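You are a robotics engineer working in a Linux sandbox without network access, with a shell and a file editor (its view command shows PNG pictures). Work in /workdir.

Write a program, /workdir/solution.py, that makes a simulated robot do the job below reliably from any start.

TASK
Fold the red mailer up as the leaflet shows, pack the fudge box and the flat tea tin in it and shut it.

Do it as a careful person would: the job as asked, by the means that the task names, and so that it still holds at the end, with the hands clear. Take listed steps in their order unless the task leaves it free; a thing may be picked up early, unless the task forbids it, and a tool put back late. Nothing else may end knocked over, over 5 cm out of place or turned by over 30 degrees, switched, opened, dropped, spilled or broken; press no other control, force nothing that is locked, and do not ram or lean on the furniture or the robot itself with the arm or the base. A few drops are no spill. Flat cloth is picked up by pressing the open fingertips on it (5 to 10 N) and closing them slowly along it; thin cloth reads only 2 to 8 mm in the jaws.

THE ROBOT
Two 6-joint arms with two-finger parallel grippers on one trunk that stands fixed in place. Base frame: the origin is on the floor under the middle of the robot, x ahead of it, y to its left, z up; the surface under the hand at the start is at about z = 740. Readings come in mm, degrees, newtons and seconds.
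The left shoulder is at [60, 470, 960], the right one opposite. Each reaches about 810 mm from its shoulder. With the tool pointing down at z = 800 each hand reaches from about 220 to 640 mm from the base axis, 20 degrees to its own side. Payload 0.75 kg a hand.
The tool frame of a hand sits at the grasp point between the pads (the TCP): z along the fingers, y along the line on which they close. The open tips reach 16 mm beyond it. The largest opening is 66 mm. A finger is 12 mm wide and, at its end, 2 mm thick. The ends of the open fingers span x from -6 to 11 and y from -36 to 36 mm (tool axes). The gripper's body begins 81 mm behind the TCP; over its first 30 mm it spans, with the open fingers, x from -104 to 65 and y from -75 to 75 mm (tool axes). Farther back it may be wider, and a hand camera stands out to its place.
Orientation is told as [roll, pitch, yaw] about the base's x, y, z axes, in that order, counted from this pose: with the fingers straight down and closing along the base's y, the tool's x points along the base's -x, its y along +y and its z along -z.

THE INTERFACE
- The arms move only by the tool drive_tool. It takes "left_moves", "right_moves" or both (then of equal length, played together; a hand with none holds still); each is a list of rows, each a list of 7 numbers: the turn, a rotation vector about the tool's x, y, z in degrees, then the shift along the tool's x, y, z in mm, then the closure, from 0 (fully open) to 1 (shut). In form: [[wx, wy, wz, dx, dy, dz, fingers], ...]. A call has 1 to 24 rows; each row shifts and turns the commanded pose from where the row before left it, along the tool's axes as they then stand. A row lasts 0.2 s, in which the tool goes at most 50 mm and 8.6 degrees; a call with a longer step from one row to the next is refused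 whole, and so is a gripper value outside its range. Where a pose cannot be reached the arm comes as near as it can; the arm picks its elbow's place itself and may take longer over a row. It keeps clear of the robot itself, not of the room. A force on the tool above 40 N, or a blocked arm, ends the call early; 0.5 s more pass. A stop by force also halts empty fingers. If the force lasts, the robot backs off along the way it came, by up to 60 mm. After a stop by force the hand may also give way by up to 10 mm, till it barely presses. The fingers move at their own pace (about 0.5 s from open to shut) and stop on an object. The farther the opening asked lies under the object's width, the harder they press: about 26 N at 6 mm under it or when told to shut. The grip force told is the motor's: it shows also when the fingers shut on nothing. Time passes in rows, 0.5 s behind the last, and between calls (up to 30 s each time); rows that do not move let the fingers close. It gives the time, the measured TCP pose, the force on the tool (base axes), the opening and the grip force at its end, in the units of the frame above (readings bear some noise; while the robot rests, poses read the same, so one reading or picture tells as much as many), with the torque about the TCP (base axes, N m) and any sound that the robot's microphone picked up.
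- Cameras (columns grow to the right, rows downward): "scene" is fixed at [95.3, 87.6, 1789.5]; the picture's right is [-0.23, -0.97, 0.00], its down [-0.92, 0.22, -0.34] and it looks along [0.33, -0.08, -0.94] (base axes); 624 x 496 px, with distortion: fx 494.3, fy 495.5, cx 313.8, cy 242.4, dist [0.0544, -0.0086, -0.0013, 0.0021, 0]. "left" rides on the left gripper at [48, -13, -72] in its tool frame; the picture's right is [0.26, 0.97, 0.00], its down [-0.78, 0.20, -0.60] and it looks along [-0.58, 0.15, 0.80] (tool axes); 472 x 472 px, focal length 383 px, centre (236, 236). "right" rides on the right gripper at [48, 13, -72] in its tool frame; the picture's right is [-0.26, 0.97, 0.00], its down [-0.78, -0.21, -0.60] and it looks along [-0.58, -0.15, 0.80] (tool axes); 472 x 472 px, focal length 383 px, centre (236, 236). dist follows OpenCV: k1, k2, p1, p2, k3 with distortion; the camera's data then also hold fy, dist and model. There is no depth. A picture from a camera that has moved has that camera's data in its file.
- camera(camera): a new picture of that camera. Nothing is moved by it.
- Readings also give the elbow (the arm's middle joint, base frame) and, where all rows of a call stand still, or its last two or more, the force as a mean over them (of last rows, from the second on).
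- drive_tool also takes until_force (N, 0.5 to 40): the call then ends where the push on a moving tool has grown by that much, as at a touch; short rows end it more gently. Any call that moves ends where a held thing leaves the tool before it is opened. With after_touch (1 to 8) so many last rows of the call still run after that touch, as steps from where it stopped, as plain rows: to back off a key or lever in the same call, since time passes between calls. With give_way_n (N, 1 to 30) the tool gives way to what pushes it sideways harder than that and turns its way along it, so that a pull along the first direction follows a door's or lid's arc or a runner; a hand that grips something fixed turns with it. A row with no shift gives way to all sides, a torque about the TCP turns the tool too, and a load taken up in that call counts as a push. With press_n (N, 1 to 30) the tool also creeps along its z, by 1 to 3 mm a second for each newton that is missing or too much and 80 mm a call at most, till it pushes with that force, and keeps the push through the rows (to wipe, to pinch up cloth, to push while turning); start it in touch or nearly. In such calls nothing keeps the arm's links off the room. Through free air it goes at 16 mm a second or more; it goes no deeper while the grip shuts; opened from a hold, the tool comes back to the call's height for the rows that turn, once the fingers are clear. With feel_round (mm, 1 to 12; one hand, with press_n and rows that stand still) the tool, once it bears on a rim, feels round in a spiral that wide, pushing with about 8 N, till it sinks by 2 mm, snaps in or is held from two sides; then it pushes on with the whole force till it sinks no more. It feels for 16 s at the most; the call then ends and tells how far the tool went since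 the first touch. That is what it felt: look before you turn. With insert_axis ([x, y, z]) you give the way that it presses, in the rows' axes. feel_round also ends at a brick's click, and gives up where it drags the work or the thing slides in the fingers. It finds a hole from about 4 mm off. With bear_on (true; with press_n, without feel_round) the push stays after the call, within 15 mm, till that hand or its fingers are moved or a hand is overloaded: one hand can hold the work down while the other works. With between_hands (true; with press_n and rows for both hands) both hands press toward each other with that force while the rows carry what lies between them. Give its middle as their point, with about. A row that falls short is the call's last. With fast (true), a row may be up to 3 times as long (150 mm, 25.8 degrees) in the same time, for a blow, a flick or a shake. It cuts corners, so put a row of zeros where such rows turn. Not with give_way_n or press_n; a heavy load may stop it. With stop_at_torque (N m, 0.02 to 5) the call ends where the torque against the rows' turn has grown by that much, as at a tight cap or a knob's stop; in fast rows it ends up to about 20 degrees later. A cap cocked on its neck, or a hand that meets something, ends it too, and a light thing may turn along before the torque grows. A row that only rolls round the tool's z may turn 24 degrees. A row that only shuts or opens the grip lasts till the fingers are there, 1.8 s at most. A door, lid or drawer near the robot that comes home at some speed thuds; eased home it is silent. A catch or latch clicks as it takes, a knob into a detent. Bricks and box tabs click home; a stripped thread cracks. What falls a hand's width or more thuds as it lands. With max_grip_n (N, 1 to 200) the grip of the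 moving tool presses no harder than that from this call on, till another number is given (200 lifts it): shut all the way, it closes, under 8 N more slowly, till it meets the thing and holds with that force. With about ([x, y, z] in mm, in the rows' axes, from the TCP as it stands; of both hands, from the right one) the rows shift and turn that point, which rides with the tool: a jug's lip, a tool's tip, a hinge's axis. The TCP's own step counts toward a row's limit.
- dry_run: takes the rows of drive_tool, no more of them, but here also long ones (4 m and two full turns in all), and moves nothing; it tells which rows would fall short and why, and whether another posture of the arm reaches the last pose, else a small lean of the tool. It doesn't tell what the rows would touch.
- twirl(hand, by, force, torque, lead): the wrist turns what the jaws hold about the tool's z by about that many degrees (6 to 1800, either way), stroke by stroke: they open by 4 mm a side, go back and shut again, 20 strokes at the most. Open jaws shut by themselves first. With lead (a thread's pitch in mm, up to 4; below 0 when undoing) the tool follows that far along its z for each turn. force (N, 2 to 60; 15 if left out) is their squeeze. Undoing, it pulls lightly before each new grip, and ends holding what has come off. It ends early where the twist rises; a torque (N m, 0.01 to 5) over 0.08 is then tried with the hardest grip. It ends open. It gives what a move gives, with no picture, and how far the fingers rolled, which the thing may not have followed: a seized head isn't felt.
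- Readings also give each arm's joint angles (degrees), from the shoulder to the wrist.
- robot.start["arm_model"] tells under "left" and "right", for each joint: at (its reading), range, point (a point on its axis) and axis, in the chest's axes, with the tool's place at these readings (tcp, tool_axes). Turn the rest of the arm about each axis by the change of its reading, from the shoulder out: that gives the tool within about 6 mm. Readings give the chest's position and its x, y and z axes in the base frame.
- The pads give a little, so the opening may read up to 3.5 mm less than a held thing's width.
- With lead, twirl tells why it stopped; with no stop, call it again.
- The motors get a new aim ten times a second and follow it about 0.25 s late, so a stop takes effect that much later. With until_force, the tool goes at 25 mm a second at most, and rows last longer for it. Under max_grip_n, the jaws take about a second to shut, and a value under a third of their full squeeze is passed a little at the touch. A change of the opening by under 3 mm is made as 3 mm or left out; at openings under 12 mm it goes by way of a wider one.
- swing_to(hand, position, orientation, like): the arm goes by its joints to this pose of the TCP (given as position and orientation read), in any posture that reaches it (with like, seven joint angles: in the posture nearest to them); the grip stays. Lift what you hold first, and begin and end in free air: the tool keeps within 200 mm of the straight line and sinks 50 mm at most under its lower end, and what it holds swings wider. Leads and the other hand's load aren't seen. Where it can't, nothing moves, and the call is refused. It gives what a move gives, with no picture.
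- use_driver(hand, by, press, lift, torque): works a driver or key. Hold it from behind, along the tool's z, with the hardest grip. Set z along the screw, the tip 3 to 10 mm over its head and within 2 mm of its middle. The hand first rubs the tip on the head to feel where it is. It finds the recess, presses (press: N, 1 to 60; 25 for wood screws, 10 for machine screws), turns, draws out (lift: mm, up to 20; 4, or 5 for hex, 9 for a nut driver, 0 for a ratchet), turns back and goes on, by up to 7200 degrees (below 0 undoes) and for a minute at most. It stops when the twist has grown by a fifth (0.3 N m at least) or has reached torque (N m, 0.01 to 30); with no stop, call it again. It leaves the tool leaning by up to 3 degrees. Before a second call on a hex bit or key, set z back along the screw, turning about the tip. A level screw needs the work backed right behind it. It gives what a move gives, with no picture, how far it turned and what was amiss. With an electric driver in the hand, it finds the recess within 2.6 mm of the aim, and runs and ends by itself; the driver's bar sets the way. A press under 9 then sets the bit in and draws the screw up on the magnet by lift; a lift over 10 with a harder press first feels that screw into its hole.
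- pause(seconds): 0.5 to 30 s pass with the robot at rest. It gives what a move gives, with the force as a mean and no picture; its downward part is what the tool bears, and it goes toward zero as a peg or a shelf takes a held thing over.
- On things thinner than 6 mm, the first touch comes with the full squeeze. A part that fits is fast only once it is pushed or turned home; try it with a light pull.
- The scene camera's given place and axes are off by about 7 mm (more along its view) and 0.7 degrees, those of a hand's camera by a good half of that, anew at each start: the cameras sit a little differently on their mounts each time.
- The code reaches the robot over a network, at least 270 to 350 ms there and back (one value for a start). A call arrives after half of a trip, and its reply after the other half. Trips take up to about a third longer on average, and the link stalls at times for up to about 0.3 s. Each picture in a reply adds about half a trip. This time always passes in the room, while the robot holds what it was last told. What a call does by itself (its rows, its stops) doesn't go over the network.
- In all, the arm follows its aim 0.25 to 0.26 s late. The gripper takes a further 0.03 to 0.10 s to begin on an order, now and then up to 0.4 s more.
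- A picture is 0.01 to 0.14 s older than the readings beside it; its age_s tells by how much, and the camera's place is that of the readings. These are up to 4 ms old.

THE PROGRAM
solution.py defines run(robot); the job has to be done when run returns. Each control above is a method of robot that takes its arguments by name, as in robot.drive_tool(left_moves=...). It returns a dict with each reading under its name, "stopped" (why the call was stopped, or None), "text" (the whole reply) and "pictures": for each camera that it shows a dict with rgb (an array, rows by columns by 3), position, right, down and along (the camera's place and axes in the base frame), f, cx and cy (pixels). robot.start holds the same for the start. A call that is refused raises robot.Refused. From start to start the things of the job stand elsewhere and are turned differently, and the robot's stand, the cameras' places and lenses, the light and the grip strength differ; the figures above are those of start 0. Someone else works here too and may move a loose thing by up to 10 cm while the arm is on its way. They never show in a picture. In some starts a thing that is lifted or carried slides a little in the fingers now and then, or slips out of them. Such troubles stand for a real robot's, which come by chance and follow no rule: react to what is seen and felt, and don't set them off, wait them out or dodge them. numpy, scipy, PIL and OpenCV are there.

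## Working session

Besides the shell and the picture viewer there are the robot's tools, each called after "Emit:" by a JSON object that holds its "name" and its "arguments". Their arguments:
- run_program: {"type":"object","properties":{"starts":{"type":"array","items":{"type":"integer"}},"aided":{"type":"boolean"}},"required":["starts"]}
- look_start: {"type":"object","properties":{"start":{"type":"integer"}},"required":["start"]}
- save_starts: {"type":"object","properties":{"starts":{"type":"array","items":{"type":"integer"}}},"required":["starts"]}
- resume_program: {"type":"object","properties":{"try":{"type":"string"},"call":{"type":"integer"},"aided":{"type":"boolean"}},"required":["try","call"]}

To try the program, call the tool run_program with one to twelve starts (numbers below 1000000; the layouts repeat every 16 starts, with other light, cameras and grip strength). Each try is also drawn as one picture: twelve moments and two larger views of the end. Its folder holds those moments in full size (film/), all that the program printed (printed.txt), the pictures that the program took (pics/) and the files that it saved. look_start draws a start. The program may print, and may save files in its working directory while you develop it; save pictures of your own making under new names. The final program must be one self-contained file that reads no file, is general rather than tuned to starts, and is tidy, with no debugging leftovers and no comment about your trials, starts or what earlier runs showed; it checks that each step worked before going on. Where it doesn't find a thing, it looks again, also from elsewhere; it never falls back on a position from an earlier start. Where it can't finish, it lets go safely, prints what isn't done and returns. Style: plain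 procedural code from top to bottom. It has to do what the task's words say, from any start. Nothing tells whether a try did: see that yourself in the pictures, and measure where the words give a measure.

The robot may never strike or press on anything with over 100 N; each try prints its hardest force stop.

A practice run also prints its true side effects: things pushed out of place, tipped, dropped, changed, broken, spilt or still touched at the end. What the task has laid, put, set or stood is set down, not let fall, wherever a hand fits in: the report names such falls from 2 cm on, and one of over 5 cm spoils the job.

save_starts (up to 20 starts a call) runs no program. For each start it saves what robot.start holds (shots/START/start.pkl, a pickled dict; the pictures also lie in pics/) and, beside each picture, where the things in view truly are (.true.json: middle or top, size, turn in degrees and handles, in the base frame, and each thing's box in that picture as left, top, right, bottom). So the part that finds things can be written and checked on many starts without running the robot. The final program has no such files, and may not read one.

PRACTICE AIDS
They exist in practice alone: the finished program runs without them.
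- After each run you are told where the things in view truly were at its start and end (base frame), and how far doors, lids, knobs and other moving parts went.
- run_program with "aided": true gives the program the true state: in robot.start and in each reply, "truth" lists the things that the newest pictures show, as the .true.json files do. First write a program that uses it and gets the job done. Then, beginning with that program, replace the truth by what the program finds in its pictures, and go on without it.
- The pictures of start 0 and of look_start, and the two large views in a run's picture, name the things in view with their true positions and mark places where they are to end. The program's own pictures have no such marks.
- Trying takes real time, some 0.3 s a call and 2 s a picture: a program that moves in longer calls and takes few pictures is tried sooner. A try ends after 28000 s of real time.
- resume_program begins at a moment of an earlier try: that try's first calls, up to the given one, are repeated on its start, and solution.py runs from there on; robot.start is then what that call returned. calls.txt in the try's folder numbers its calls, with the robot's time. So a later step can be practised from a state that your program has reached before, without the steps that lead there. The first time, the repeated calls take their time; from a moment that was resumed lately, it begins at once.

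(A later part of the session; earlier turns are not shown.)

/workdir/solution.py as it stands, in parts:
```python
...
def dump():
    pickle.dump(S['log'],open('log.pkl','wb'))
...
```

View /tmp/a.png

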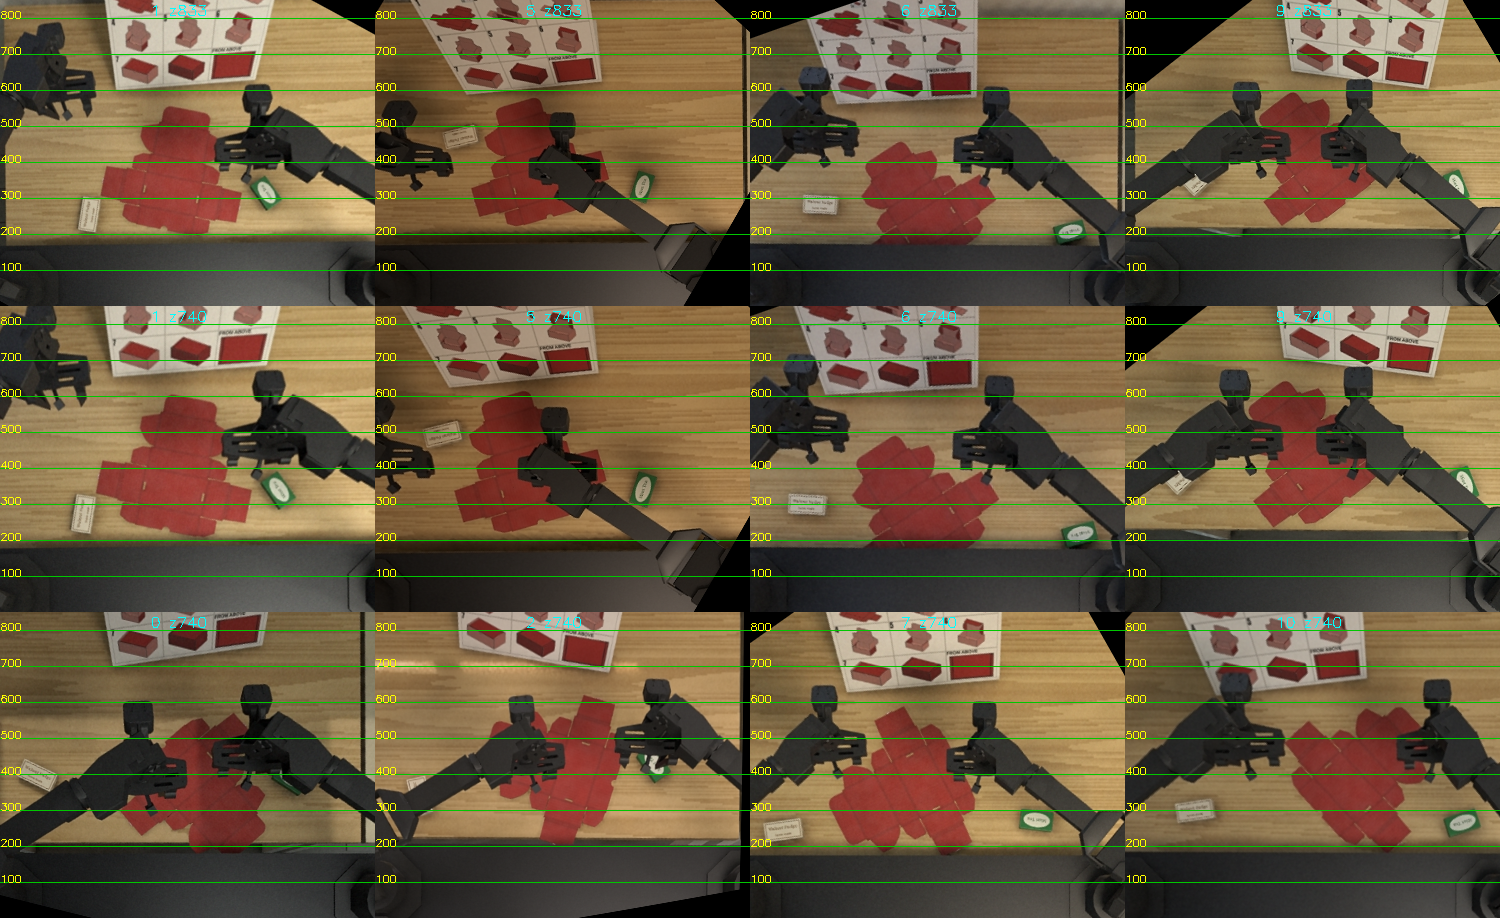

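```bash
mkdir -p /workdir/src; cd /workdir; cat > src/10_core.py <<'E'
import cv2
import numpy as np
from scipy.ndimage import gaussian_filter, map_coordinates
from scipy.optimize import least_squares
from scipy.spatial.transform import Rotation

# Lengths are in mm, angles in degrees, forces in N.

SIDE = {"left": 1, "right": -1}
OTHER = {"left": "right", "right": "left"}
TABLE = 740.0
UP = np.array([0.0, 0.0, 1.0])
STATE = {}


class Failed(Exception):
    """A step did not work and cannot be made good."""


# ---------------------------------------------------------------- geometry

def unit(v):
    v = np.array(v, float)
    return v / np.linalg.norm(v)


def turn(vector):
    return Rotation.from_rotvec(vector, degrees=True).as_matrix()


def turn_of(matrix):
    return Rotation.from_matrix(matrix).as_rotvec(degrees=True)


def rot_x(a):
    c, s = np.cos(np.radians(a)), np.sin(np.radians(a))
    return np.array([[1, 0, 0], [0, c, -s], [0, s, c]])


def rot_y(a):
    c, s = np.cos(np.radians(a)), np.sin(np.radians(a))
    return np.array([[c, 0, s], [0, 1, 0], [-s, 0, c]])


def rot_z(a):
    c, s = np.cos(np.radians(a)), np.sin(np.radians(a))
    return np.array([[c, -s, 0], [s, c, 0], [0, 0, 1]])


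def cos(a):
    return np.cos(np.radians(a))


def sin(a):
    return np.sin(np.radians(a))


def heading(v):
    return np.degrees(np.arctan2(v[1], v[0]))


def wrap(a, period=360):
    return (a + period / 2) % period - period / 2


def frame(z, x):
    """Tool axes with the fingers along z and the tool's x as near as can be to x."""
    z, x = unit(z), np.array(x, float)
    x = unit(x - z * (x @ z))
    return np.column_stack([x, np.cross(z, x), z])


# ---------------------------------------------------------------- the arms

FLANGE = np.array([[0.0, 0, 1], [0, 1, 0], [-1, 0, 0]])
TOOL_DOWN = np.diag([-1.0, 1, -1])
LIMITS = np.array([[-175, 175], [-104, 70], [2, 178], [-175, 175], [-105, 126], [-175, 175.0]])
FRICTION = np.array([0.16, 1.15, 0.45, 0.14, 0.17, 0.22])  # degrees that a moving joint trails its aim
STIFFNESS = np.array([2.5, 3.2, 3.2, 1.4, 2.2, 0.4])  # N m per degree
PARKED = np.array([-10.0, -10, 80, 0, 100, 0])
TIP = np.array([3.0, 0, 16])


def shoulder(hand):
    return np.array([60.0, 470 * SIDE[hand], 960])


def chain(hand, q):
    """TCP, tool axes, and a point on and the axis of each joint."""
    s, base = SIDE[hand], shoulder(hand)
    a0 = rot_z(-s * q[0])
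    a1 = a0 @ rot_y(q[1])
    a2 = a1 @ rot_y(q[2] - 90)
    a3 = a2 @ rot_x(-s * q[3])
    a4 = a3 @ rot_y(q[4])
    a5 = a4 @ rot_x(-s * q[5])
    elbow = base + a1 @ [60, 0, 300]
    wrist = elbow + 300 * a2[:, 0]
    points = np.array([base, base, elbow, wrist, wrist, wrist])
    axes = np.array([-s * UP, a0[:, 1], a1[:, 1], -s * a2[:, 0], a3[:, 1], -s * a4[:, 0]])
    return wrist + 199.7 * a5[:, 0], a5 @ FLANGE, points, axes


def forward(hand, q):
    return chain(hand, q)[:2]


def inverse(hand, p, axes, near=(0, 0, 0, 0, 60, 0)):
    """Joint angles for a TCP pose, or None where it is out of reach."""
    s, flange = SIDE[hand], axes @ FLANGE.T
    w = p - 199.7 * flange[:, 0] - shoulder(hand)
    span, upper, crook = np.linalg.norm(w), np.hypot(60, 300), np.arctan2(60, 300)
    if not 100 < span < upper + 299.5:
        return None
    at_shoulder = np.arccos((upper ** 2 + span ** 2 - 300 ** 2) / (2 * upper * span))
    at_elbow = np.arccos((upper ** 2 + 300 ** 2 - span ** 2) / (2 * upper * 300))
    lift = np.degrees(np.arctan2(np.hypot(w[0], w[1]), w[2]) - at_shoulder - crook)
    bend = np.degrees(np.pi - at_elbow + crook)
    m = (rot_z(heading(w)) @ rot_y(lift + bend - 90)).T @ flange
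    found = [np.array([-s * heading(w), lift, bend, -s * heading((-k * m[2, 0], k * m[1, 0])),
                       k * np.degrees(np.arccos(np.clip(m[0, 0], -1, 1))), -s * heading((k * m[0, 2], k * m[0, 1]))])
             for k in (1, -1)]
    return min(found, key=lambda q: np.abs(q - near)[3:].sum())


def within_limits(q, margin=2):
    return q is not None and np.all(q > LIMITS[:, 0] + margin) and np.all(q < LIMITS[:, 1] - margin)


def joint_torques(hand, q, point, force):
    _, _, points, axes = chain(hand, q)
    return (np.cross((point - points) / 1000, force) * axes).sum(1)


def sag(hand, q):
    """How far the joints settle beyond their aim under the arm's weight."""
    p, axes, points, _ = chain(hand, q)
    masses = ((0.8, 0.4 * points[0] + 0.6 * points[2]), (0.7, (points[2] + points[3]) / 2), (0.9, p - 125 * axes[:, 2]))
    out = rot_z(-SIDE[hand] * q[0])[:, 0]
    torque = sum(0.00981 * mass * (centre - points[0]) @ out for mass, centre in masses)
    return np.array([0, 1.4 + 0.22 * (torque - 7.3), 0.1, 0, 0, 0])


def read_pose(hand):
    reply = STATE["reply"]
    axes = Rotation.from_euler("xyz", reply[hand + "_orientation"], degrees=True).as_matrix() @ TOOL_DOWN
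    return np.array(reply[hand + "_position"], float), axes


def read_joints(hand):
    told = np.delete(np.array(STATE["reply"][hand + "_joint angles"], float), 2)
    q = inverse(hand, *read_pose(hand), told)
    return told if q is None or np.abs(q - told).max() > 1 else (q + told) / 2


def true_joints(hand):
    return read_joints(hand) + STATE[hand]["offset"]


def true_pose(hand):
    """Where the TCP is, going by the readings and the calibration."""
    q, (p, axes) = read_joints(hand), read_pose(hand)
    p0, axes0 = forward(hand, q)
    p1, axes1 = forward(hand, q + STATE[hand]["offset"])
    return p + p1 - p0, axes1


def true_point(hand, point=TIP):
    p, axes = true_pose(hand)
    return p + axes @ point


def wanted_pose(hand):
    return forward(hand, STATE[hand]["want"])


def opening(hand):
    return STATE["reply"][hand + "_grip_width"]


def force_on(hand):
    reply = STATE["reply"]
    return np.array(reply.get(hand + "_mean force", reply[hand + "_wrist_force"]), float)


def start_from_here(hand):
    """After a stop the robot's aim is the pose that it reads."""
    arm = STATE[hand]
    arm.update(aim=read_pose(hand), want=true_joints(hand), way=np.zeros(6), trim=np.zeros(6), push=np.zeros(3))


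def aim_for(hand):
    """The pose to command so that the soft joints come to the wanted angles and give the wanted push."""
    arm = STATE[hand]
    q = arm["want"]
    p, axes = forward(hand, q)
    load = joint_torques(hand, q, p + axes @ TIP, arm["push"]) / STIFFNESS
    return forward(hand, q - arm["offset"] - sag(hand, q) + FRICTION * arm["way"] + arm["trim"] + load)


def send(robot, aims, **options):
    """Plays lists of (position, axes, closure), one list for each hand. False if it was stopped."""
    count = len(next(iter(aims.values())))
    for first in range(0, count, 24):
        moves = {}
        for hand, poses in aims.items():
            p, axes = STATE[hand]["aim"]
            moves[hand + "_moves"] = []
            for p1, axes1, closure in poses[first:first + 24]:
                row = [*turn_of(axes.T @ axes1), *axes.T @ (p1 - p), closure]
                moves[hand + "_moves"].append([float(v) for v in row])
                p, axes = p1, axes1
            STATE[hand]["aim"] = p, axes
        STATE["reply"] = robot.drive_tool(**moves, **options)
        if STATE["reply"]["stopped"]:
            for hand in aims:
                start_from_here(hand)
            return False
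    return True


def follow(robot, paths, rest=1, **options):
    """Plays lists of (true joint angles, opening, push), one list for each hand, in step with each other."""
    aims = {hand: [] for hand in paths}
    count = max(len(path) for path in paths.values())

    def add_row():
        new = {hand: aim_for(hand) for hand in paths}
        old = {hand: aims[hand][-1][:2] if aims[hand] else STATE[hand]["aim"] for hand in paths}
        turns = {hand: turn_of(old[hand][1].T @ new[hand][1]) for hand in paths}
        parts = int(max(max(np.linalg.norm(new[h][0] - old[h][0]) / 48, np.linalg.norm(turns[h]) / 8.4) for h in paths)) + 1
        for hand in paths:
            for k in np.arange(1, parts + 1) / parts:
                aims[hand].append((old[hand][0] + k * (new[hand][0] - old[hand][0]), old[hand][1] @ turn(k * turns[hand]),
                                   float(np.clip(1 - STATE[hand]["gap"] / 66, 0, 1))))

    for i in range(count + rest):
        steps = {hand: path[min(i, len(path) - 1)] for hand, path in paths.items()}
        reverses = False
        for hand, (q, _, _) in steps.items():
            arm = STATE[hand]
            way = np.clip(arm["way"] + (q - arm["want"]) / 0.06, -1, 1)
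            reverses |= np.any((np.abs(way - arm["way"]) * FRICTION > 0.8) & (np.abs(q - arm["want"]) > 0.15))
            arm["way"] = way
        if reverses:
            add_row()
        for hand, (q, gap, push) in steps.items():
            STATE[hand].update(want=q, gap=gap, push=push)
        add_row()
    return send(robot, aims, **options)


def station(point, axes, at=TIP, gap=None, push=(0, 0, 0)):
    """A pose on the way: the tool's point `at` lies on `point`; the opening and push are those on arrival."""
    return dict(point=np.array(point, float), axes=axes, at=np.array(at, float), gap=gap, push=np.array(push, float))


def plan(routes, step=6.0, swing=6.0):
    """Joint paths through lists of stations; the hands pass their n-th stations together."""
    paths = {hand: [] for hand in routes}
    now = {hand: (STATE[hand]["want"], STATE[hand]["gap"], STATE[hand]["push"]) for hand in routes}
    for i in range(max(len(route) for route in routes.values())):
        legs, rows = {}, 1
        for hand, route in routes.items():
            goal = route[min(i, len(route) - 1)]
            p, axes = forward(hand, now[hand][0])
            start, vector = p + axes @ goal["at"], turn_of(axes.T @ goal["axes"])
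            gap = now[hand][1] if goal["gap"] is None else goal["gap"]
            legs[hand] = goal, start, axes, vector, gap
            rows = max(rows, np.linalg.norm(goal["point"] - start) / step, np.linalg.norm(vector) / swing,
                       abs(gap - now[hand][1]) / (4 * step), np.linalg.norm(goal["push"] - now[hand][2]) / 5)
        rows = int(np.ceil(rows - 0.01))
        for hand, (goal, start, axes, vector, gap) in legs.items():
            q, gap0, push0 = now[hand]
            for k in np.arange(1, rows + 1) / rows:
                turned = axes @ turn(k * vector)
                point = start + k * (goal["point"] - start)
                q = inverse(hand, point - turned @ goal["at"], turned, q)
                if not within_limits(q):
                    raise Failed(f"the {hand} arm cannot reach {np.round(point)}")
                paths[hand].append((q, gap0 + k * (gap - gap0), push0 + k * (goal["push"] - push0)))
            now[hand] = paths[hand][-1]
    return paths


def move(robot, routes, step=6.0, swing=6.0, rest=1, **options):
    return follow(robot, plan(routes, step, swing), rest, **options)


def settle(robot, hands, within=1.0, tries=3):
    """Trims the aim of free hands until their fingertips are where they are wanted."""
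    for _ in range(tries):
        paths = {}
        for hand in hands:
            arm = STATE[hand]
            p, axes = wanted_pose(hand)
            if np.linalg.norm(true_point(hand) - p - axes @ TIP) > within:
                error = arm["want"] - true_joints(hand)
                moves = np.abs(error) > [0.05, 0.08, 0.1, 0.15, 0.15, 0.3]
                arm["way"] = np.where(moves, np.sign(error), arm["way"])
                arm["trim"] = np.clip(arm["trim"] + np.where(moves, 0.8 * error, 0), -1, 1)
                paths[hand] = [(arm["want"], arm["gap"], arm["push"])]
        if not paths:
            return
        follow(robot, paths)


def joint_line(hand, q0, q1, step=40.0):
    count = 1
    while True:
        line = [q0 + (q1 - q0) * k / count for k in range(count + 1)]
        poses = [forward(hand, q) for q in line]
        if all(np.linalg.norm(a[0] - b[0]) < step and np.linalg.norm(turn_of(a[1].T @ b[1])) < 7.5
               for a, b in zip(poses, poses[1:])):
            return line[1:]
        count += max(1, count // 4)


def swing_joints(robot, goals, gap=None, step=40.0, rest=2):
    """Takes hands through free air, by their joints, through lists of joint angles."""
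    paths = {}
    for hand, postures in goals.items():
        line = [STATE[hand]["want"]]
        for q in postures:
            line += joint_line(hand, line[-1], q, step)
        line.insert(-1, 0.3 * line[-2] + 0.7 * line[-1])
        paths[hand] = [(q, STATE[hand]["gap"] if gap is None else gap, np.zeros(3)) for q in line[1:]]
        STATE[hand]["trim"] = 0.5 * STATE[hand]["trim"]
    return follow(robot, paths, rest)


def take_arms(robot):
    """Parks both arms, out of the scene camera's way, at a known aim."""
    STATE["reply"] = robot.start
    for hand in SIDE:
        p, axes = read_pose(hand)
        picture = robot.start["pictures"][hand]
        STATE[hand] = dict(offset=np.zeros(6), gap=66.0, lens=axes.T @ (picture["position"] - p),
                           view=axes.T @ camera_axes(picture))
    for hand in SIDE:
        p, axes = forward(hand, PARKED)
        angles = Rotation.from_matrix(axes @ TOOL_DOWN).as_euler("xyz", degrees=True)
        STATE["reply"] = robot.swing_to(hand=hand, position=p.tolist(), orientation=angles.tolist())
        start_from_here(hand)
        if not STATE["reply"]["stopped"]:
            STATE[hand]["aim"] = p, axes
E
cat > src/20_blank.py <<'E'


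# ---------------------------------------------------------------- pictures

def camera_axes(picture):
    u, _, v = np.linalg.svd(np.column_stack([picture["right"], picture["down"], picture["along"]]))
    return u @ v


def look(robot, name):
    """A new picture, with the camera's place and axes as calibrated."""
    picture = dict(robot.camera(camera=name)["pictures"][name], name=name)
    if name == "scene":
        picture["place"], picture["axes"] = STATE.get("scene", (picture["position"], camera_axes(picture)))
    else:
        p, axes = true_pose(name)
        picture.update(place=p + axes @ STATE[name]["lens"], axes=axes @ STATE[name]["view"], joints=read_joints(name))
    return picture


def project(picture, points):
    d = (np.asarray(points, float) - picture["place"]) @ picture["axes"]
    depth = np.maximum(d[..., 2], 1.0)
    x, y = d[..., 0] / depth, d[..., 1] / depth
    if "dist" in picture:
        k1, k2, p1, p2, k3 = picture["dist"]
        r = x * x + y * y
        gain = 1 + r * (k1 + r * (k2 + r * k3))
        x, y = x * gain + 2 * p1 * x * y + p2 * (r + 2 * x * x), y * gain + p1 * (r + 2 * y * y) + 2 * p2 * x * y
    return np.stack([picture["cx"] + picture["f"] * x, picture["cy"] + picture.get("fy", picture["f"]) * y], -1)


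def sight_lines(picture, pixels):
    """Directions to pixels, in the camera's own axes."""
    if not len(pixels):
        return np.zeros((0, 3))
    matrix = np.array([[picture["f"], 0, picture["cx"]], [0, picture.get("fy", picture["f"]), picture["cy"]], [0, 0, 1]])
    xy = cv2.undistortPoints(np.array(pixels, float).reshape(-1, 1, 2), matrix, np.array(picture.get("dist", np.zeros(5))))
    return np.c_[xy[:, 0], np.ones(len(xy))]


def on_level(place, axes, lines, height):
    """Where lines of sight meet a level plane, and how far away that is."""
    w = lines @ axes.T
    reach = (height - place[2]) / np.minimum(w[:, 2], -0.05)
    return place + reach[:, None] * w, reach


def sample(image, pixels):
    return map_coordinates(image, [pixels[..., 1], pixels[..., 0]], order=1, mode="nearest")


def redness(rgb):
    """How red each pixel is, whatever the light, and how bright."""
    a = gaussian_filter(rgb.astype(np.float32), (0.7, 0.7, 0))
    return (a[..., 0] - a[..., 1]) / (a.sum(-1) + 30), a.mean(-1)


def mask_edge(mask, shortest, step):
    """Pixels on the border of a mask, with their outward normals."""
    contours, _ = cv2.findContours(mask, cv2.RETR_LIST, cv2.CHAIN_APPROX_NONE)
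    points = np.vstack([c[:, 0] for c in contours if len(c) > shortest] + [np.zeros((0, 2))])[::step]
    points = points[np.all((points > 6) & (points < np.array(mask.shape[::-1]) - 7), axis=1)]
    down, right = np.gradient(gaussian_filter(mask.astype(np.float32), 2))
    normals = -np.c_[sample(right, points), sample(down, points)]
    return points, normals / (np.linalg.norm(normals, axis=1)[:, None] + 1e-9)


def sharpen(image, points, normals):
    """Moves edge pixels to where the image falls most steeply along their normals."""
    t = np.arange(-3, 3.01, 0.25)
    fall = np.maximum(-np.diff(sample(image, points[:, None] + t[:, None] * normals[:, None]), axis=1), 0) ** 2
    return points + normals * ((fall * (t[1:] - 0.125)).sum(1) / (fall.sum(1) + 1e-9))[:, None]


def red_edge(picture, step=3):
    """Lines of sight to where red card borders on the table."""
    rgb = picture["rgb"]
    red, bright = redness(rgb)
    mask = cv2.morphologyEx((red > 0.2).astype(np.uint8), cv2.MORPH_OPEN, np.ones((3, 3)))
    points, normals = mask_edge(mask, 25, step)
    outside = points + (4 if picture["name"] == "scene" else 8) * normals
    good = (sample(bright, outside) > 0.75 * sample(bright, points - 4 * normals)) & (sample(red, outside) < 0.17)
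    excess = gaussian_filter(rgb[..., 0].astype(np.float32) - rgb[..., 1], 0.7)
    return sight_lines(picture, sharpen(excess, points[good], normals[good]))


# ---------------------------------------------------------------- the flat blank
# The mailer's own frame has its origin under the middle of the base, x along
# the base's long side and y towards the lid.

CARD = 3.0
HALF_OUTLINE = np.array(
    [(10 * sin(a), -109.8 + 10 * cos(a)) for a in range(0, 91, 18)]
    + [(85, -109.8), (85, -107.5), (108, -105.9), (131.8, -91.8), (131.8, -56), (129, -54.5), (86, -54.5), (86, -53),
       (146.5, -53), (146.5, -48.5), (153, -48.5), (208.7, -45.6), (208.7, 45.6), (153, 48.5), (146.5, 48.5),
       (146.5, 53), (86, 53), (86, 54.5), (129, 54.5), (131.8, 56), (131.8, 91.8), (108, 105.9), (85, 107.5),
       (85, 109.8), (77.3, 109.8), (77.3, 112), (90, 115.3), (100.8, 122.3), (112.6, 134.4), (125.6, 153.8),
       (125.6, 185.3), (77.3, 202.3), (77.3, 209), (72.2, 209)]
    + [(51.2 + 21 * cos(a), 240 + 21 * sin(a)) for a in range(0, 91, 18)])
OUTLINE = np.vstack([HALF_OUTLINE, HALF_OUTLINE[::-1] * [-1, 1]])


def distance_map():
    """Signed distance from the blank's outline, in quarter millimetre cells."""
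    inside = np.zeros((480 * 4, 560 * 4), np.uint8)
    slots = [np.array([(79, -11), (83.8, -11), (83.8, 11), (79, 11)]) * [s, 1] for s in (1, -1)]
    for polygon, value in ((OUTLINE, 1), (slots[0], 0), (slots[1], 0)):
        cv2.fillPoly(inside, [np.round((polygon + [280, 170]) * 64).astype(np.int32)], value, shift=4)
    return (cv2.distanceTransform(1 - inside, cv2.DIST_L2, 0) - cv2.distanceTransform(inside, cv2.DIST_L2, 0)) / 4


OUTLINE_DISTANCE = distance_map()


def to_room(points, box=None):
    x, y, yaw = STATE["box"] if box is None else box
    return np.asarray(points, float) @ rot_z(yaw).T + [x, y, TABLE]


def to_box(points, box=None):
    x, y, yaw = STATE["box"] if box is None else box
    return (np.asarray(points, float) - [x, y, TABLE]) @ rot_z(yaw)


def outline_misfit(box, place, axes, lines):
    """How far edge points lie off the flat blank's outline, in about pixels."""
    points, reach = on_level(place, axes, lines, TABLE + CARD)
    return sample(OUTLINE_DISTANCE, (to_box(points, box)[:, :2] + [280, 170]) * 4) * 380 / reach


def table_view(picture, height, cell):
    """The picture laid onto a level plane, with the places of its cells; rows run along y, columns along x."""
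    x, y = np.meshgrid(np.arange(-150, 950, cell), np.arange(-700, 700, cell))
    pixels = project(picture, np.stack([x, y, np.full(x.shape, height)], -1)).astype(np.float32)
    return cv2.remap(np.ascontiguousarray(picture["rgb"]), pixels[..., 0], pixels[..., 1], cv2.INTER_LINEAR), x, y


def find_blank(picture):
    """Place and turn of the flat blank in a scene picture, or None."""
    view, x, y = table_view(picture, TABLE + CARD, 4.0)
    red, _ = redness(view)
    wood = (view[..., 0].astype(float) > 1.25 * view[..., 2] + 8) & (red < 0.17)
    evidence = ((red > 0.2) * 1.0 - wood).astype(np.float32)
    best = (0.0, None)
    for yaw in range(-180, 180, 4):
        shape = np.zeros((141, 141), np.float32)
        cv2.fillPoly(shape, [np.round((OUTLINE @ rot_z(yaw)[:2, :2].T / 4 + 70) * 16).astype(np.int32)], 1, shift=4)
        _, score, _, (column, row) = cv2.minMaxLoc(cv2.matchTemplate(evidence, shape, cv2.TM_CCORR))
        if score / shape.sum() > best[0]:
            best = score / shape.sum(), np.array([x[0, column + 70], y[row + 70, 0], yaw], float)
    if best[0] < 0.45:
        return None
    box, lines = best[1], red_edge(picture, 1)
    for scale in (2.0, 0.4):
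        box = least_squares(outline_misfit, box, args=(picture["place"], picture["axes"], lines), loss="cauchy",
                            f_scale=scale).x
    return box


# ---------------------------------------------------------------- calibration

HAND_CORNERS = np.array([[3, 36, 16], [3, -36, 16], [0, 75, -81], [0, -75, -81], [-104, 25, -85], [-104, -25, -85],
                         [65, 0, -85]])


def finger_edge(pictures):
    """Pixels on the border of the hand's own open fingers, which stay put in all of its pictures."""
    image = gaussian_filter(np.percentile([p["rgb"][..., 0] for p in pictures], 80, axis=0).astype(np.float32), 0.7)
    mask = cv2.morphologyEx((image < 0.55 * np.median(image[60:300, 150:320])).astype(np.uint8), cv2.MORPH_OPEN,
                            np.ones((3, 3)))
    points, normals = mask_edge(mask, 300, 3)
    near_tips = points[:, 1] < 330
    return sharpen(-image, points[near_tips], normals[near_tips])


def finger_misfit(picture, lens, view, pixels):
    misfit = np.full(len(pixels), 1e3)
    for s in (1, -1):
        corners = np.array([[26, 55.5 * s, -44], [8.1, 34.1 * s, 16], [8.1, 33.1 * s, 16], [-2.1, 33.1 * s, 16],
                            [-20, 38 * s, -44]])
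        seen = project(dict(picture, place=lens, axes=view), corners)
        for a, b in zip(seen, seen[1:]):
            off = pixels - a - np.clip((pixels - a) @ (b - a) / ((b - a) @ (b - a)), 0, 1)[:, None] * (b - a)
            signed = np.linalg.norm(off, axis=1) * np.sign(s * (off @ [(b - a)[1], -(b - a)[0]]))
            misfit = np.where(np.abs(signed) < np.abs(misfit), signed, misfit)
    return misfit


def in_free_air(hand, line, floor):
    """Whether a hand stays above `floor`, off the robot's platform and short of the leaflet along a joint path."""
    for q in line:
        p, axes = forward(hand, q)
        corners = p + HAND_CORNERS @ axes.T
        if corners[:, 2].min() < floor or corners[:, 0].max() > 570 or np.any((corners[:, 0] < 215) & (corners[:, 2] < 870)):
            return False
    return True


def calibration_postures(hand, count):
    """Postures, as unlike each other as can be, from which a hand's camera sees much of the blank."""
    dice, postures = np.random.default_rng(0), []
    for _ in range(4000):
        target = to_room([dice.uniform(-90, 90), dice.uniform(-30, 130), 0])
        out, lean = unit((target - shoulder(hand)) * [1, 1, 0]), dice.uniform(0, 55)
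        axes = frame(rot_z(dice.uniform(-70, 70)) @ out * sin(lean) - cos(lean) * UP, rot_z(dice.uniform(-100, 100)) @ -out)
        gaze = axes @ STATE[hand]["view"] @ unit([0, -0.2, 1])
        q = inverse(hand, target - gaze * dice.uniform(250, 380) - axes @ STATE[hand]["lens"], axes)
        if gaze[2] < -0.78 and within_limits(q, 8) and q[4] > 15 and abs(q[3]) < 80 and q[2] > 40 and in_free_air(hand, [q], 820):
            postures.append(q)
    chosen, scale = postures[:1], np.array([10, 12, 15, 25, 15, 60])
    while len(chosen) < count:
        chosen.append(max(postures, key=lambda q: min(np.linalg.norm((q - c) / scale) for c in chosen)))
    order = [STATE[hand]["want"]]
    while chosen:
        chosen.sort(key=lambda q: -np.abs(q - order[-1]).max())
        q = chosen.pop()
        if in_free_air(hand, joint_line(hand, order[-1], q), 790):
            order.append(q)
    return order[1:]


def fit_calibration(scene, views, box):
    """Joint offsets, camera mounts and the blank's place that make all pictures agree; and the misfit left."""
    edges = {hand: [red_edge(p, 8) for p in views[hand]] for hand in SIDE}
    fingers = {hand: finger_edge(views[hand]) for hand in SIDE}
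    scene_lines = red_edge(scene, 2)
    scene_lines = scene_lines[np.abs(outline_misfit(box, scene["place"], scene["axes"], scene_lines)) < 3]
    spread = np.r_[np.tile([0.7, 0.4, 0.4, 3, 2, 3, 6, 6, 6, 0.4, 0.4, 0.4], 2), 7, 7, 12, 0.7, 0.7, 0.7, 50, 50, 10]

    def unpack(x):
        arms = {hand: dict(offset=v[:6], lens=STATE[hand]["lens"] + v[6:9], view=turn(v[9:]) @ STATE[hand]["view"])
                for hand, v in zip(SIDE, x[:24].reshape(2, 12))}
        return arms, (scene["place"] + x[24:27], turn(x[27:30]) @ scene["axes"]), box + x[30:]

    def misfits(x):
        arms, camera, blank = unpack(x)
        parts = [2 * outline_misfit(blank, *camera, scene_lines)]
        for hand, arm in arms.items():
            parts.append(finger_misfit(views[hand][0], arm["lens"], arm["view"], fingers[hand]))
            for picture, lines in zip(views[hand], edges[hand]):
                p, axes = forward(hand, picture["joints"] + arm["offset"])
                parts.append(outline_misfit(blank, p + axes @ arm["lens"], axes @ arm["view"], lines))
        return parts

    x = np.zeros(len(spread))
    for scale in (25, 8, 2.5, 0.8):
        def cost(x):
            r = np.concatenate(misfits(x)) / scale
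            return np.r_[np.sign(r) * np.sqrt(np.log1p(r * r)), 3 * x / spread]
        x = least_squares(cost, x, x_scale=spread, max_nfev=12).x
    return unpack(x), [np.median(np.abs(part)) for part in misfits(x) if len(part) > 15]


def locate_blank(robot):
    for _ in range(3):
        scene = look(robot, "scene")
        box = find_blank(scene)
        if box is not None:
            STATE["box"] = box
            return scene
    raise Failed("the flat mailer is not to be seen")


def calibrate(robot):
    """Uses the flat blank as a target to find where the joints and cameras truly are."""
    for _ in range(4):
        scene, views = locate_blank(robot), {hand: [] for hand in SIDE}
        box = STATE["box"]
        for hand in SIDE:
            for q in calibration_postures(hand, 7):
                swing_joints(robot, {hand: [q]}, gap=66.0)
                views[hand].append(look(robot, hand))
            swing_joints(robot, {hand: [PARKED]})
        locate_blank(robot)
        if np.abs(wrap(STATE["box"] - box)).max() < 1:
            (arms, camera, box), misfit = fit_calibration(scene, views, box)
            if np.percentile(misfit, 80) < 1.3:
                STATE.update(scene=camera, box=box)
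                for hand in SIDE:
                    STATE[hand].update(arms[hand], want=STATE[hand]["want"] + arms[hand]["offset"])
                return
    raise Failed("the hands' pictures of the flat mailer do not agree with each other")
E
cat > /tmp/t.py <<'E'
import pickle,json,time
for f in('10_core','20_blank'): exec(open(f'/workdir/src/{f}.py').read())
np.set_printoptions(linewidth=200,suppress=True,precision=2)
for i in range(16):
    c=dict(pickle.load(open(f'shots/{i}/start.pkl','rb'))['pictures']['scene'],name='scene'); c['place'],c['axes']=c['position'],camera_axes(c)
    m=json.load(open(f'shots/{i}/pics/000_scene.true.json'))['things'][0]
    t=time.time(); b=find_blank(c); print(i,None if b is None else wrap(b-[*m['centre'][:2],m['yaw']]),round(time.time()-t,2),end=' | ')
print()
for f in ('008_start13','008_start4'):
  L=[l for l in pickle.load(open(f'runs/{f}/log.pkl','rb')) if l['kind']=='pic']
  sc=dict(L[0]['pic'],name='scene'); sc['place'],sc['axes']=sc['position'],camera_axes(sc); box=find_blank(sc)
  for o in (0,1,2):
    V={}
    for h in SIDE:
        V[h]=[]
        for l in [l for l in L if l['cam']==h][o::3][:7]:
            STATE['reply']=l['r']; p,ax=read_pose(h); STATE[h]=dict(lens=ax.T@(l['pic']['position']-p),view=ax.T@camera_axes(l['pic']))
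            V[h].append(dict(l['pic'],name=h,joints=read_joints(h)))
    t=time.time();(arms,cam,b),mis=fit_calibration(sc,V,box)
    print(f,b,round(time.time()-t,1),np.array(mis))
    for h in SIDE: print('   ',arms[h]['offset'],arms[h]['lens']-STATE[h]['lens'],to_box(np.dot(forward(h,np.array([50,36,100,20,30,0])+arms[h]['offset'])[0],1),b))
E
python3 /tmp/t.py
```

```text
0 [-4.71  6.18 -0.34] 0.21 | 1 [ -1.63 -12.24   0.74] 0.24 | 2 [ 8.46 -0.32 -0.05] 0.29 | 3 [-1.6  -9.96  0.34] 0.3 | 4 [  9.69 -13.96   0.  ] 0.28 | 5 [-5.57 -0.12  0.25] 0.29 | 6 [-4.38  3.72 -0.9 ] 0.23 | 7 [-10.88  27.71  -0.36] 0.18 | 8 [-3.18 -0.34  0.62] 0.18 | 9 [14.04  1.9  -0.57] 0.19 | 10 [-1.83 -9.15 -0.26] 0.18 | 11 [ -8.41 -17.84   0.32] 0.2 | 12 [ -3.9  -17.41   0.17] 0.18 | 13 [-7.22  3.81  0.38] 0.18 | 14 [-14.6   20.98   0.26] 0.19 | 15 [ 7.17  0.87 -0.11] 0.19 | 
008_start13 [322.44   3.72 -78.89] 4.0 [0.37 0.81 0.87 1.87 3.67 0.78 2.81 2.06 0.93 1.06 0.93 3.25 2.12 1.87 0.96 1.87 1.53]
    [ 0.38 -0.32  0.44 -1.23  1.26 -0.6 ] [ 6.6   0.01 -4.85] [-71.    31.78  21.43]
    [-0.56  0.06  0.02  3.59  0.73  2.81] [-4.8   3.16  3.76] [81.49  6.24 22.6 ]
008_start13 [322.43   3.65 -78.72] 3.6 [0.37 0.66 1.77 2.21 1.14 1.44 3.02 1.6  0.57 1.72 2.84 1.05 3.29 2.05 2.24 0.75 3.86]
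    [ 0.66 -0.34  0.67 -1.4   0.99 -0.52] [ 6.75 -0.46 -5.09] [-71.01  30.04  20.62]
    [-0.33  0.54 -0.04  3.32  0.38  2.9 ] [-3.82  1.99  1.63] [80.85  5.04 18.91]
008_start13 [322.42   3.61 -78.91] 3.5 [ 0.37  0.84  0.77  1.37  3.53  1.02  1.52  1.2   3.81  1.66  0.87  1.91  1.63 11.3   1.47  1.79  3.54]
    [ 0.64 -0.36  0.8  -1.54  0.77 -0.2 ] [ 7.67 -0.13 -5.52] [-71.55  30.28  20.34]
    [-0.36  0.44  0.08  3.59  0.21  3.1 ] [-4.38  3.22  2.4 ] [80.72  5.53 19.42]
008_start4 [351.26  17.13 -88.02] 3.8 [ 0.25  2.89  2.86  3.93  5.78  1.37  3.64  2.25  1.07  2.59 16.63  0.91  0.52  0.86  0.49  0.81  6.19]
    [-0.23 -0.02 -0.8   0.86 -0.65 -5.63] [ 1.99  1.12 -0.31] [-53.08   3.08  26.75]
    [-1.76  0.38 -0.01  0.19  1.15  1.94] [-2.6  -2.96  0.5 ] [104.64  -1.1   18.21]
008_start4 [350.85  15.44 -88.15] 3.5 [ 0.27  2.62  3.18  5.94  1.46 31.92  1.75  5.38  1.96  3.03  0.66  1.58  3.33  0.79  2.46  5.45  0.94]
    [-0.24  0.15 -1.1   0.95 -0.51 -4.84] [ 2.79  0.16 -0.17] [-53.74   3.93  26.63]
    [-1.82  0.38 -0.05  0.13  1.08  1.91] [-3.37 -2.69  0.25] [103.06   0.41  18.35]
008_start4 [351.49  15.52 -88.39] 3.5 [ 0.27  2.78  4.16  2.13 13.01  2.02  5.17  3.83  2.47  2.3   3.83  2.78  3.14  0.92  0.69  0.51  1.32]
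    [-0.01 -0.18 -0.73  0.78 -0.94 -3.88] [ 3.52  0.49 -0.8 ] [-53.15   1.89  27.99]
    [-1.39  0.22  0.06 -0.34  1.43  3.15] [-3.15 -3.5   0.56] [102.3   -3.36  18.82]
```

```bash
cd /workdir; python3 - <<'E'
s=open('src/10_core.py').read()
s=s.replace("from scipy.optimize import least_squares\n","")
s=s.replace('''# ---------------------------------------------------------------- the arms
''','''def fit(misfit, start, spread, scales, rounds=4):
    """Least squares that heeds outliers less and less; `spread` is how far each unknown may be from `start`."""
    start, spread = np.array(start, float), np.array(spread, float)
    x, nudges = np.zeros(len(start)), np.minimum(0.02, 0.05 / spread)
    for scale in np.repeat(scales, rounds):
        r = misfit(start + x * spread)
        slopes = np.array([(misfit(start + (x + nudge) * spread) - r) / nudge.sum() for nudge in np.diag(nudges)]).T
        weighted = slopes.T / (1 + (r / scale) ** 2) / (2 * scale) ** 2
        x = x - np.linalg.solve(weighted @ slopes + np.eye(len(x)), weighted @ r + x)
    return start + x * spread


# ---------------------------------------------------------------- the arms
''')
open('src/10_core.py','w').write(s)
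s=open('src/20_blank.py').read()
a=s.index("    box, lines = best[1]"); b=s.index("\n\n\n# ---------------------------------------------------------------- calibration")
s=s[:a]+'''    lines = red_edge(picture, 1)
    return fit(lambda box: outline_misfit(box, picture["place"], picture["axes"], lines), best[1], [20, 20, 10], [2, 0.4])'''+s[b:]
a=s.index("    x = np.zeros(len(spread))\n    for scale in (25"); b=s.index("    return unpack(x), [np.median")
s=s[:a]+'''    x = fit(lambda x: np.concatenate(misfits(x)), np.zeros(len(spread)), spread, [15, 6, 2, 0.7], 6)\n'''+s[b:]
s=s.replace("7, 7, 12, 0.7, 0.7, 0.7, 50","7, 7, 12, 0.8, 0.8, 0.8, 50")
open('src/20_blank.py','w').write(s)
E
python3 /tmp/t.py
```

```text
0 [-4.66  6.01 -0.36] 0.19 | 1 [ -1.61 -12.25   0.76] 0.18 | 2 [ 8.55 -0.3  -0.01] 0.18 | 3 [-1.53 -9.6   0.35] 0.18 | 4 [  9.7  -13.97   0.01] 0.18 | 5 [-5.29  0.11  0.28] 0.18 | 6 [-4.36  3.74 -0.9 ] 0.18 | 7 [-10.85  27.73  -0.35] 0.19 | 8 [-3.13 -0.5   0.66] 0.18 | 9 [14.07  1.93 -0.56] 0.17 | 10 [-1.81 -9.12 -0.26] 0.17 | 11 [ -8.38 -17.84   0.34] 0.18 | 12 [ -3.89 -17.4    0.19] 0.17 | 13 [-7.35  3.75  0.38] 0.17 | 14 [-14.6   20.99   0.27] 0.17 | 15 [ 7.18  0.9  -0.11] 0.17 | 
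008_start13 [327.41   1.55 -78.68] 1.8 [0.36 0.85 0.84 1.38 0.97 0.55 0.61 0.58 0.46 0.65 0.64 1.38 0.46 0.67 0.4  0.49 0.58]
    [ 0.31 -0.02 -0.04 -1.44  1.09 -0.51] [ 6.67 -0.07 -4.95] [-72.05  29.93  21.03]
    [-0.98 -0.07 -0.11  3.39  0.92  2.83] [-6.68  4.42 10.08] [80.7   4.52 24.08]
008_start13 [326.45   2.32 -78.5 ] 2.2 [0.36 0.73 0.9  0.49 0.91 1.51 1.29 0.83 0.4  0.5  0.68 0.69 0.96 0.71 0.52 0.71 0.58]
    [ 0.42 -0.3   0.51 -1.5   0.83 -0.37] [ 6.61 -0.32 -5.34] [-72.66  29.46  21.07]
    [-0.92 -0.12 -0.13  3.5   0.99  2.62] [-6.98  3.9  10.05] [80.99  4.65 24.6 ]
008_start13 [327.74   2.42 -78.56] 2.0 [0.36 0.76 0.63 0.75 1.04 0.69 0.81 0.58 1.75 0.52 0.59 0.55 0.62 1.72 0.39 0.74 0.57]
    [ 0.3  -0.14  0.31 -1.58  0.82 -0.25] [ 7.45 -0.26 -5.17] [-72.52  29.54  20.65]
    [-0.94 -0.05 -0.27  3.38  0.98  2.69] [-6.86  4.65 10.31] [80.69  4.24 24.57]
008_start4 [340.34  25.64 -88.19] 2.0 [ 0.26  0.72  0.59  1.01  1.91  0.51  0.45  0.74  0.63  0.66 16.62  0.59  0.98  0.54  0.97  0.37  0.85]
    [-0.2  -0.19  0.15  1.47 -0.33 -4.61] [ 3.89  2.65 -4.13] [-48.59   8.02  23.87]
    [-0.36  0.13 -0.07  0.16  1.2   3.64] [-3.67 -2.34  2.91] [105.3    1.36  20.52]
008_start4 [341.32  26.26 -88.09] 1.8 [ 0.26  0.93  0.84  0.62  0.6  32.57  0.65  0.62  0.4   0.81  0.5   0.58  0.5   0.58  0.67  0.45  0.99]
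    [-0.26 -0.28  0.21  1.34 -0.33 -4.4 ] [ 4.65  1.8  -3.89] [-48.54   7.59  24.29]
    [-0.45  0.24 -0.34  0.19  1.32  3.41] [-4.45 -2.41  2.68] [105.33   1.43  20.74]
008_start4 [340.06  25.76 -88.18] 1.8 [0.26 0.71 0.82 0.82 1.62 0.51 1.46 1.03 0.51 0.72 1.8  0.33 1.09 0.63 0.45 0.49 0.66]
    [-0.18 -0.21  0.3   1.5  -0.39 -4.84] [ 4.77  1.33 -3.75] [-49.01   7.73  23.39]
    [-0.24  0.15 -0.15  0.07  1.32  3.7 ] [-4.17 -3.09  2.73] [104.76   0.9   20.59]
```

```bash
cd /workdir; head -3 runs/006_start13/calls.txt; tail -2 runs/006_start13/calls.txt; cat > dev/harness.py <<'E'


import pickle, os, traceback
np.set_printoptions(linewidth=220, suppress=True, precision=1)
DEV = dict(n=0, truth=None, log=[], parts={})
SHORT = {'front wall':'F','back wall':'B','lid':'LID','tuck flap':'TUCK'}
for _s in ('left','right'):
    for _a,_b in (('front ear','fe'),('back ear','be'),('outer wall','out'),('wall top','top'),('inner wall','in'),('lid wing','wing')): SHORT[_s+' '+_a]=_s[0].upper()+_b
class Spy:
    def __init__(s, r): s.r=r; s.start=r.start; s.Refused=r.Refused; DEV['truth']=r.start.get('truth')
    def __getattr__(s, name):
        def call(**k):
            r=getattr(s.r,name)(**k); DEV['n']+=1
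            if r.get('truth') is not None: DEV['truth']=r['truth']
            if r.get('stopped'): print('   !!',DEV['n'],r['stopped'][:150])
            odd={a:b for a,b in r.items() if not a.startswith(('left','right','chest')) and a not in('stopped','text','clock','truth','pictures','taken')}
            if odd: print('   ##',DEV['n'],odd)
            return r
        return call
def angles():
    t=DEV['truth'] or []; o={SHORT[a['name'][11:]]:a['now'] for a in t if 'now' in a}
    DEV['parts'].update(o)
    m=[(a['centre'],a['yaw'],a['tilt']) for a in t if a['name']=='red mailer']
    return ' '.join(f'{k}={v:.0f}' for k,v in sorted(o.items()) if abs(v)>=2)+(' box %.0f %.0f %.0f yaw %.0f tilt %.0f'%(*m[0][0],m[0][1],m[0][2]) if m else '')
def say(tag='',hands=(),at=TIP):
    s=''
    for h in ([hands] if isinstance(hands,str) else hands):
        p,ax=wanted_pose(h); s+=f' {h[0]}:{to_box(true_point(h,at))} e{(true_point(h,at)-p-ax@at)@rot_z(STATE["box"][2])} F{np.round(force_on(h)@rot_z(STATE["box"][2]))}'
    print(f'[{DEV["n"]}] {tag}{s} | {angles()}')
def snap(robot,cam,name):
    p=look(robot,cam); cv2.imwrite(f'{name}.png',p['rgb'][...,::-1]); pickle.dump((p,DEV['truth'],{k:v for k,v in STATE.items()}),open(name+'.pic','wb')); return p
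def checkpoint(name):
    print('CHECKPOINT',name,'call',DEV['n'],'clock',STATE['reply'].get('clock')); pickle.dump((STATE,DEV['n'],DEV['truth']),open(name+'.ck','wb'))
def restore(path):
    s,DEV['n'],DEV['truth']=pickle.load(open('/workdir/runs/'+path+'.ck','rb')); STATE.update(s)
def run(robot):
    try: main(Spy(robot))
    except Exception: print(traceback.format_exc()[-900:])
E
cat > dev/b.sh <<'E'
#!/bin/bash
cd /workdir; cat src/*.py dev/harness.py "$@" > solution.py; python3 -m py_compile solution.py && echo built
E
cat > dev/e5.py <<'E'
def main(robot):
    take_arms(robot); calibrate(robot)
    for h in SIDE: print(h,STATE[h]['offset'],STATE[h]['lens'])
    print(STATE['box']); look(robot,'scene')
    checkpoint('cal')
    dice=np.random.default_rng(1); h='right'
    ax=frame(rot_z(STATE['box'][2])@[-.4,.1,-1],[-1,0,0])
    swing_joints(robot,{h:[inverse(h,to_room([100,0,90]),ax)]}); say('',h)
    for k in range(8):
        move(robot,{h:[station(to_room(dice.uniform([50,-50,20],[150,50,80])),ax)]},step=(6,12)[k%2]); say('mv',h); print(true_joints(h)-STATE[h]['want'])
        settle(robot,[h],tries=1); say('s1',h); settle(robot,[h],tries=1); say('s2',h)
E
dev/b.sh dev/e5.py
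```

```text
1 0.2 s camera
2 2.3 s swing_to
3 4.1 s drive_tool
48 90.7 s pause
49 91.0 s camera
built
```

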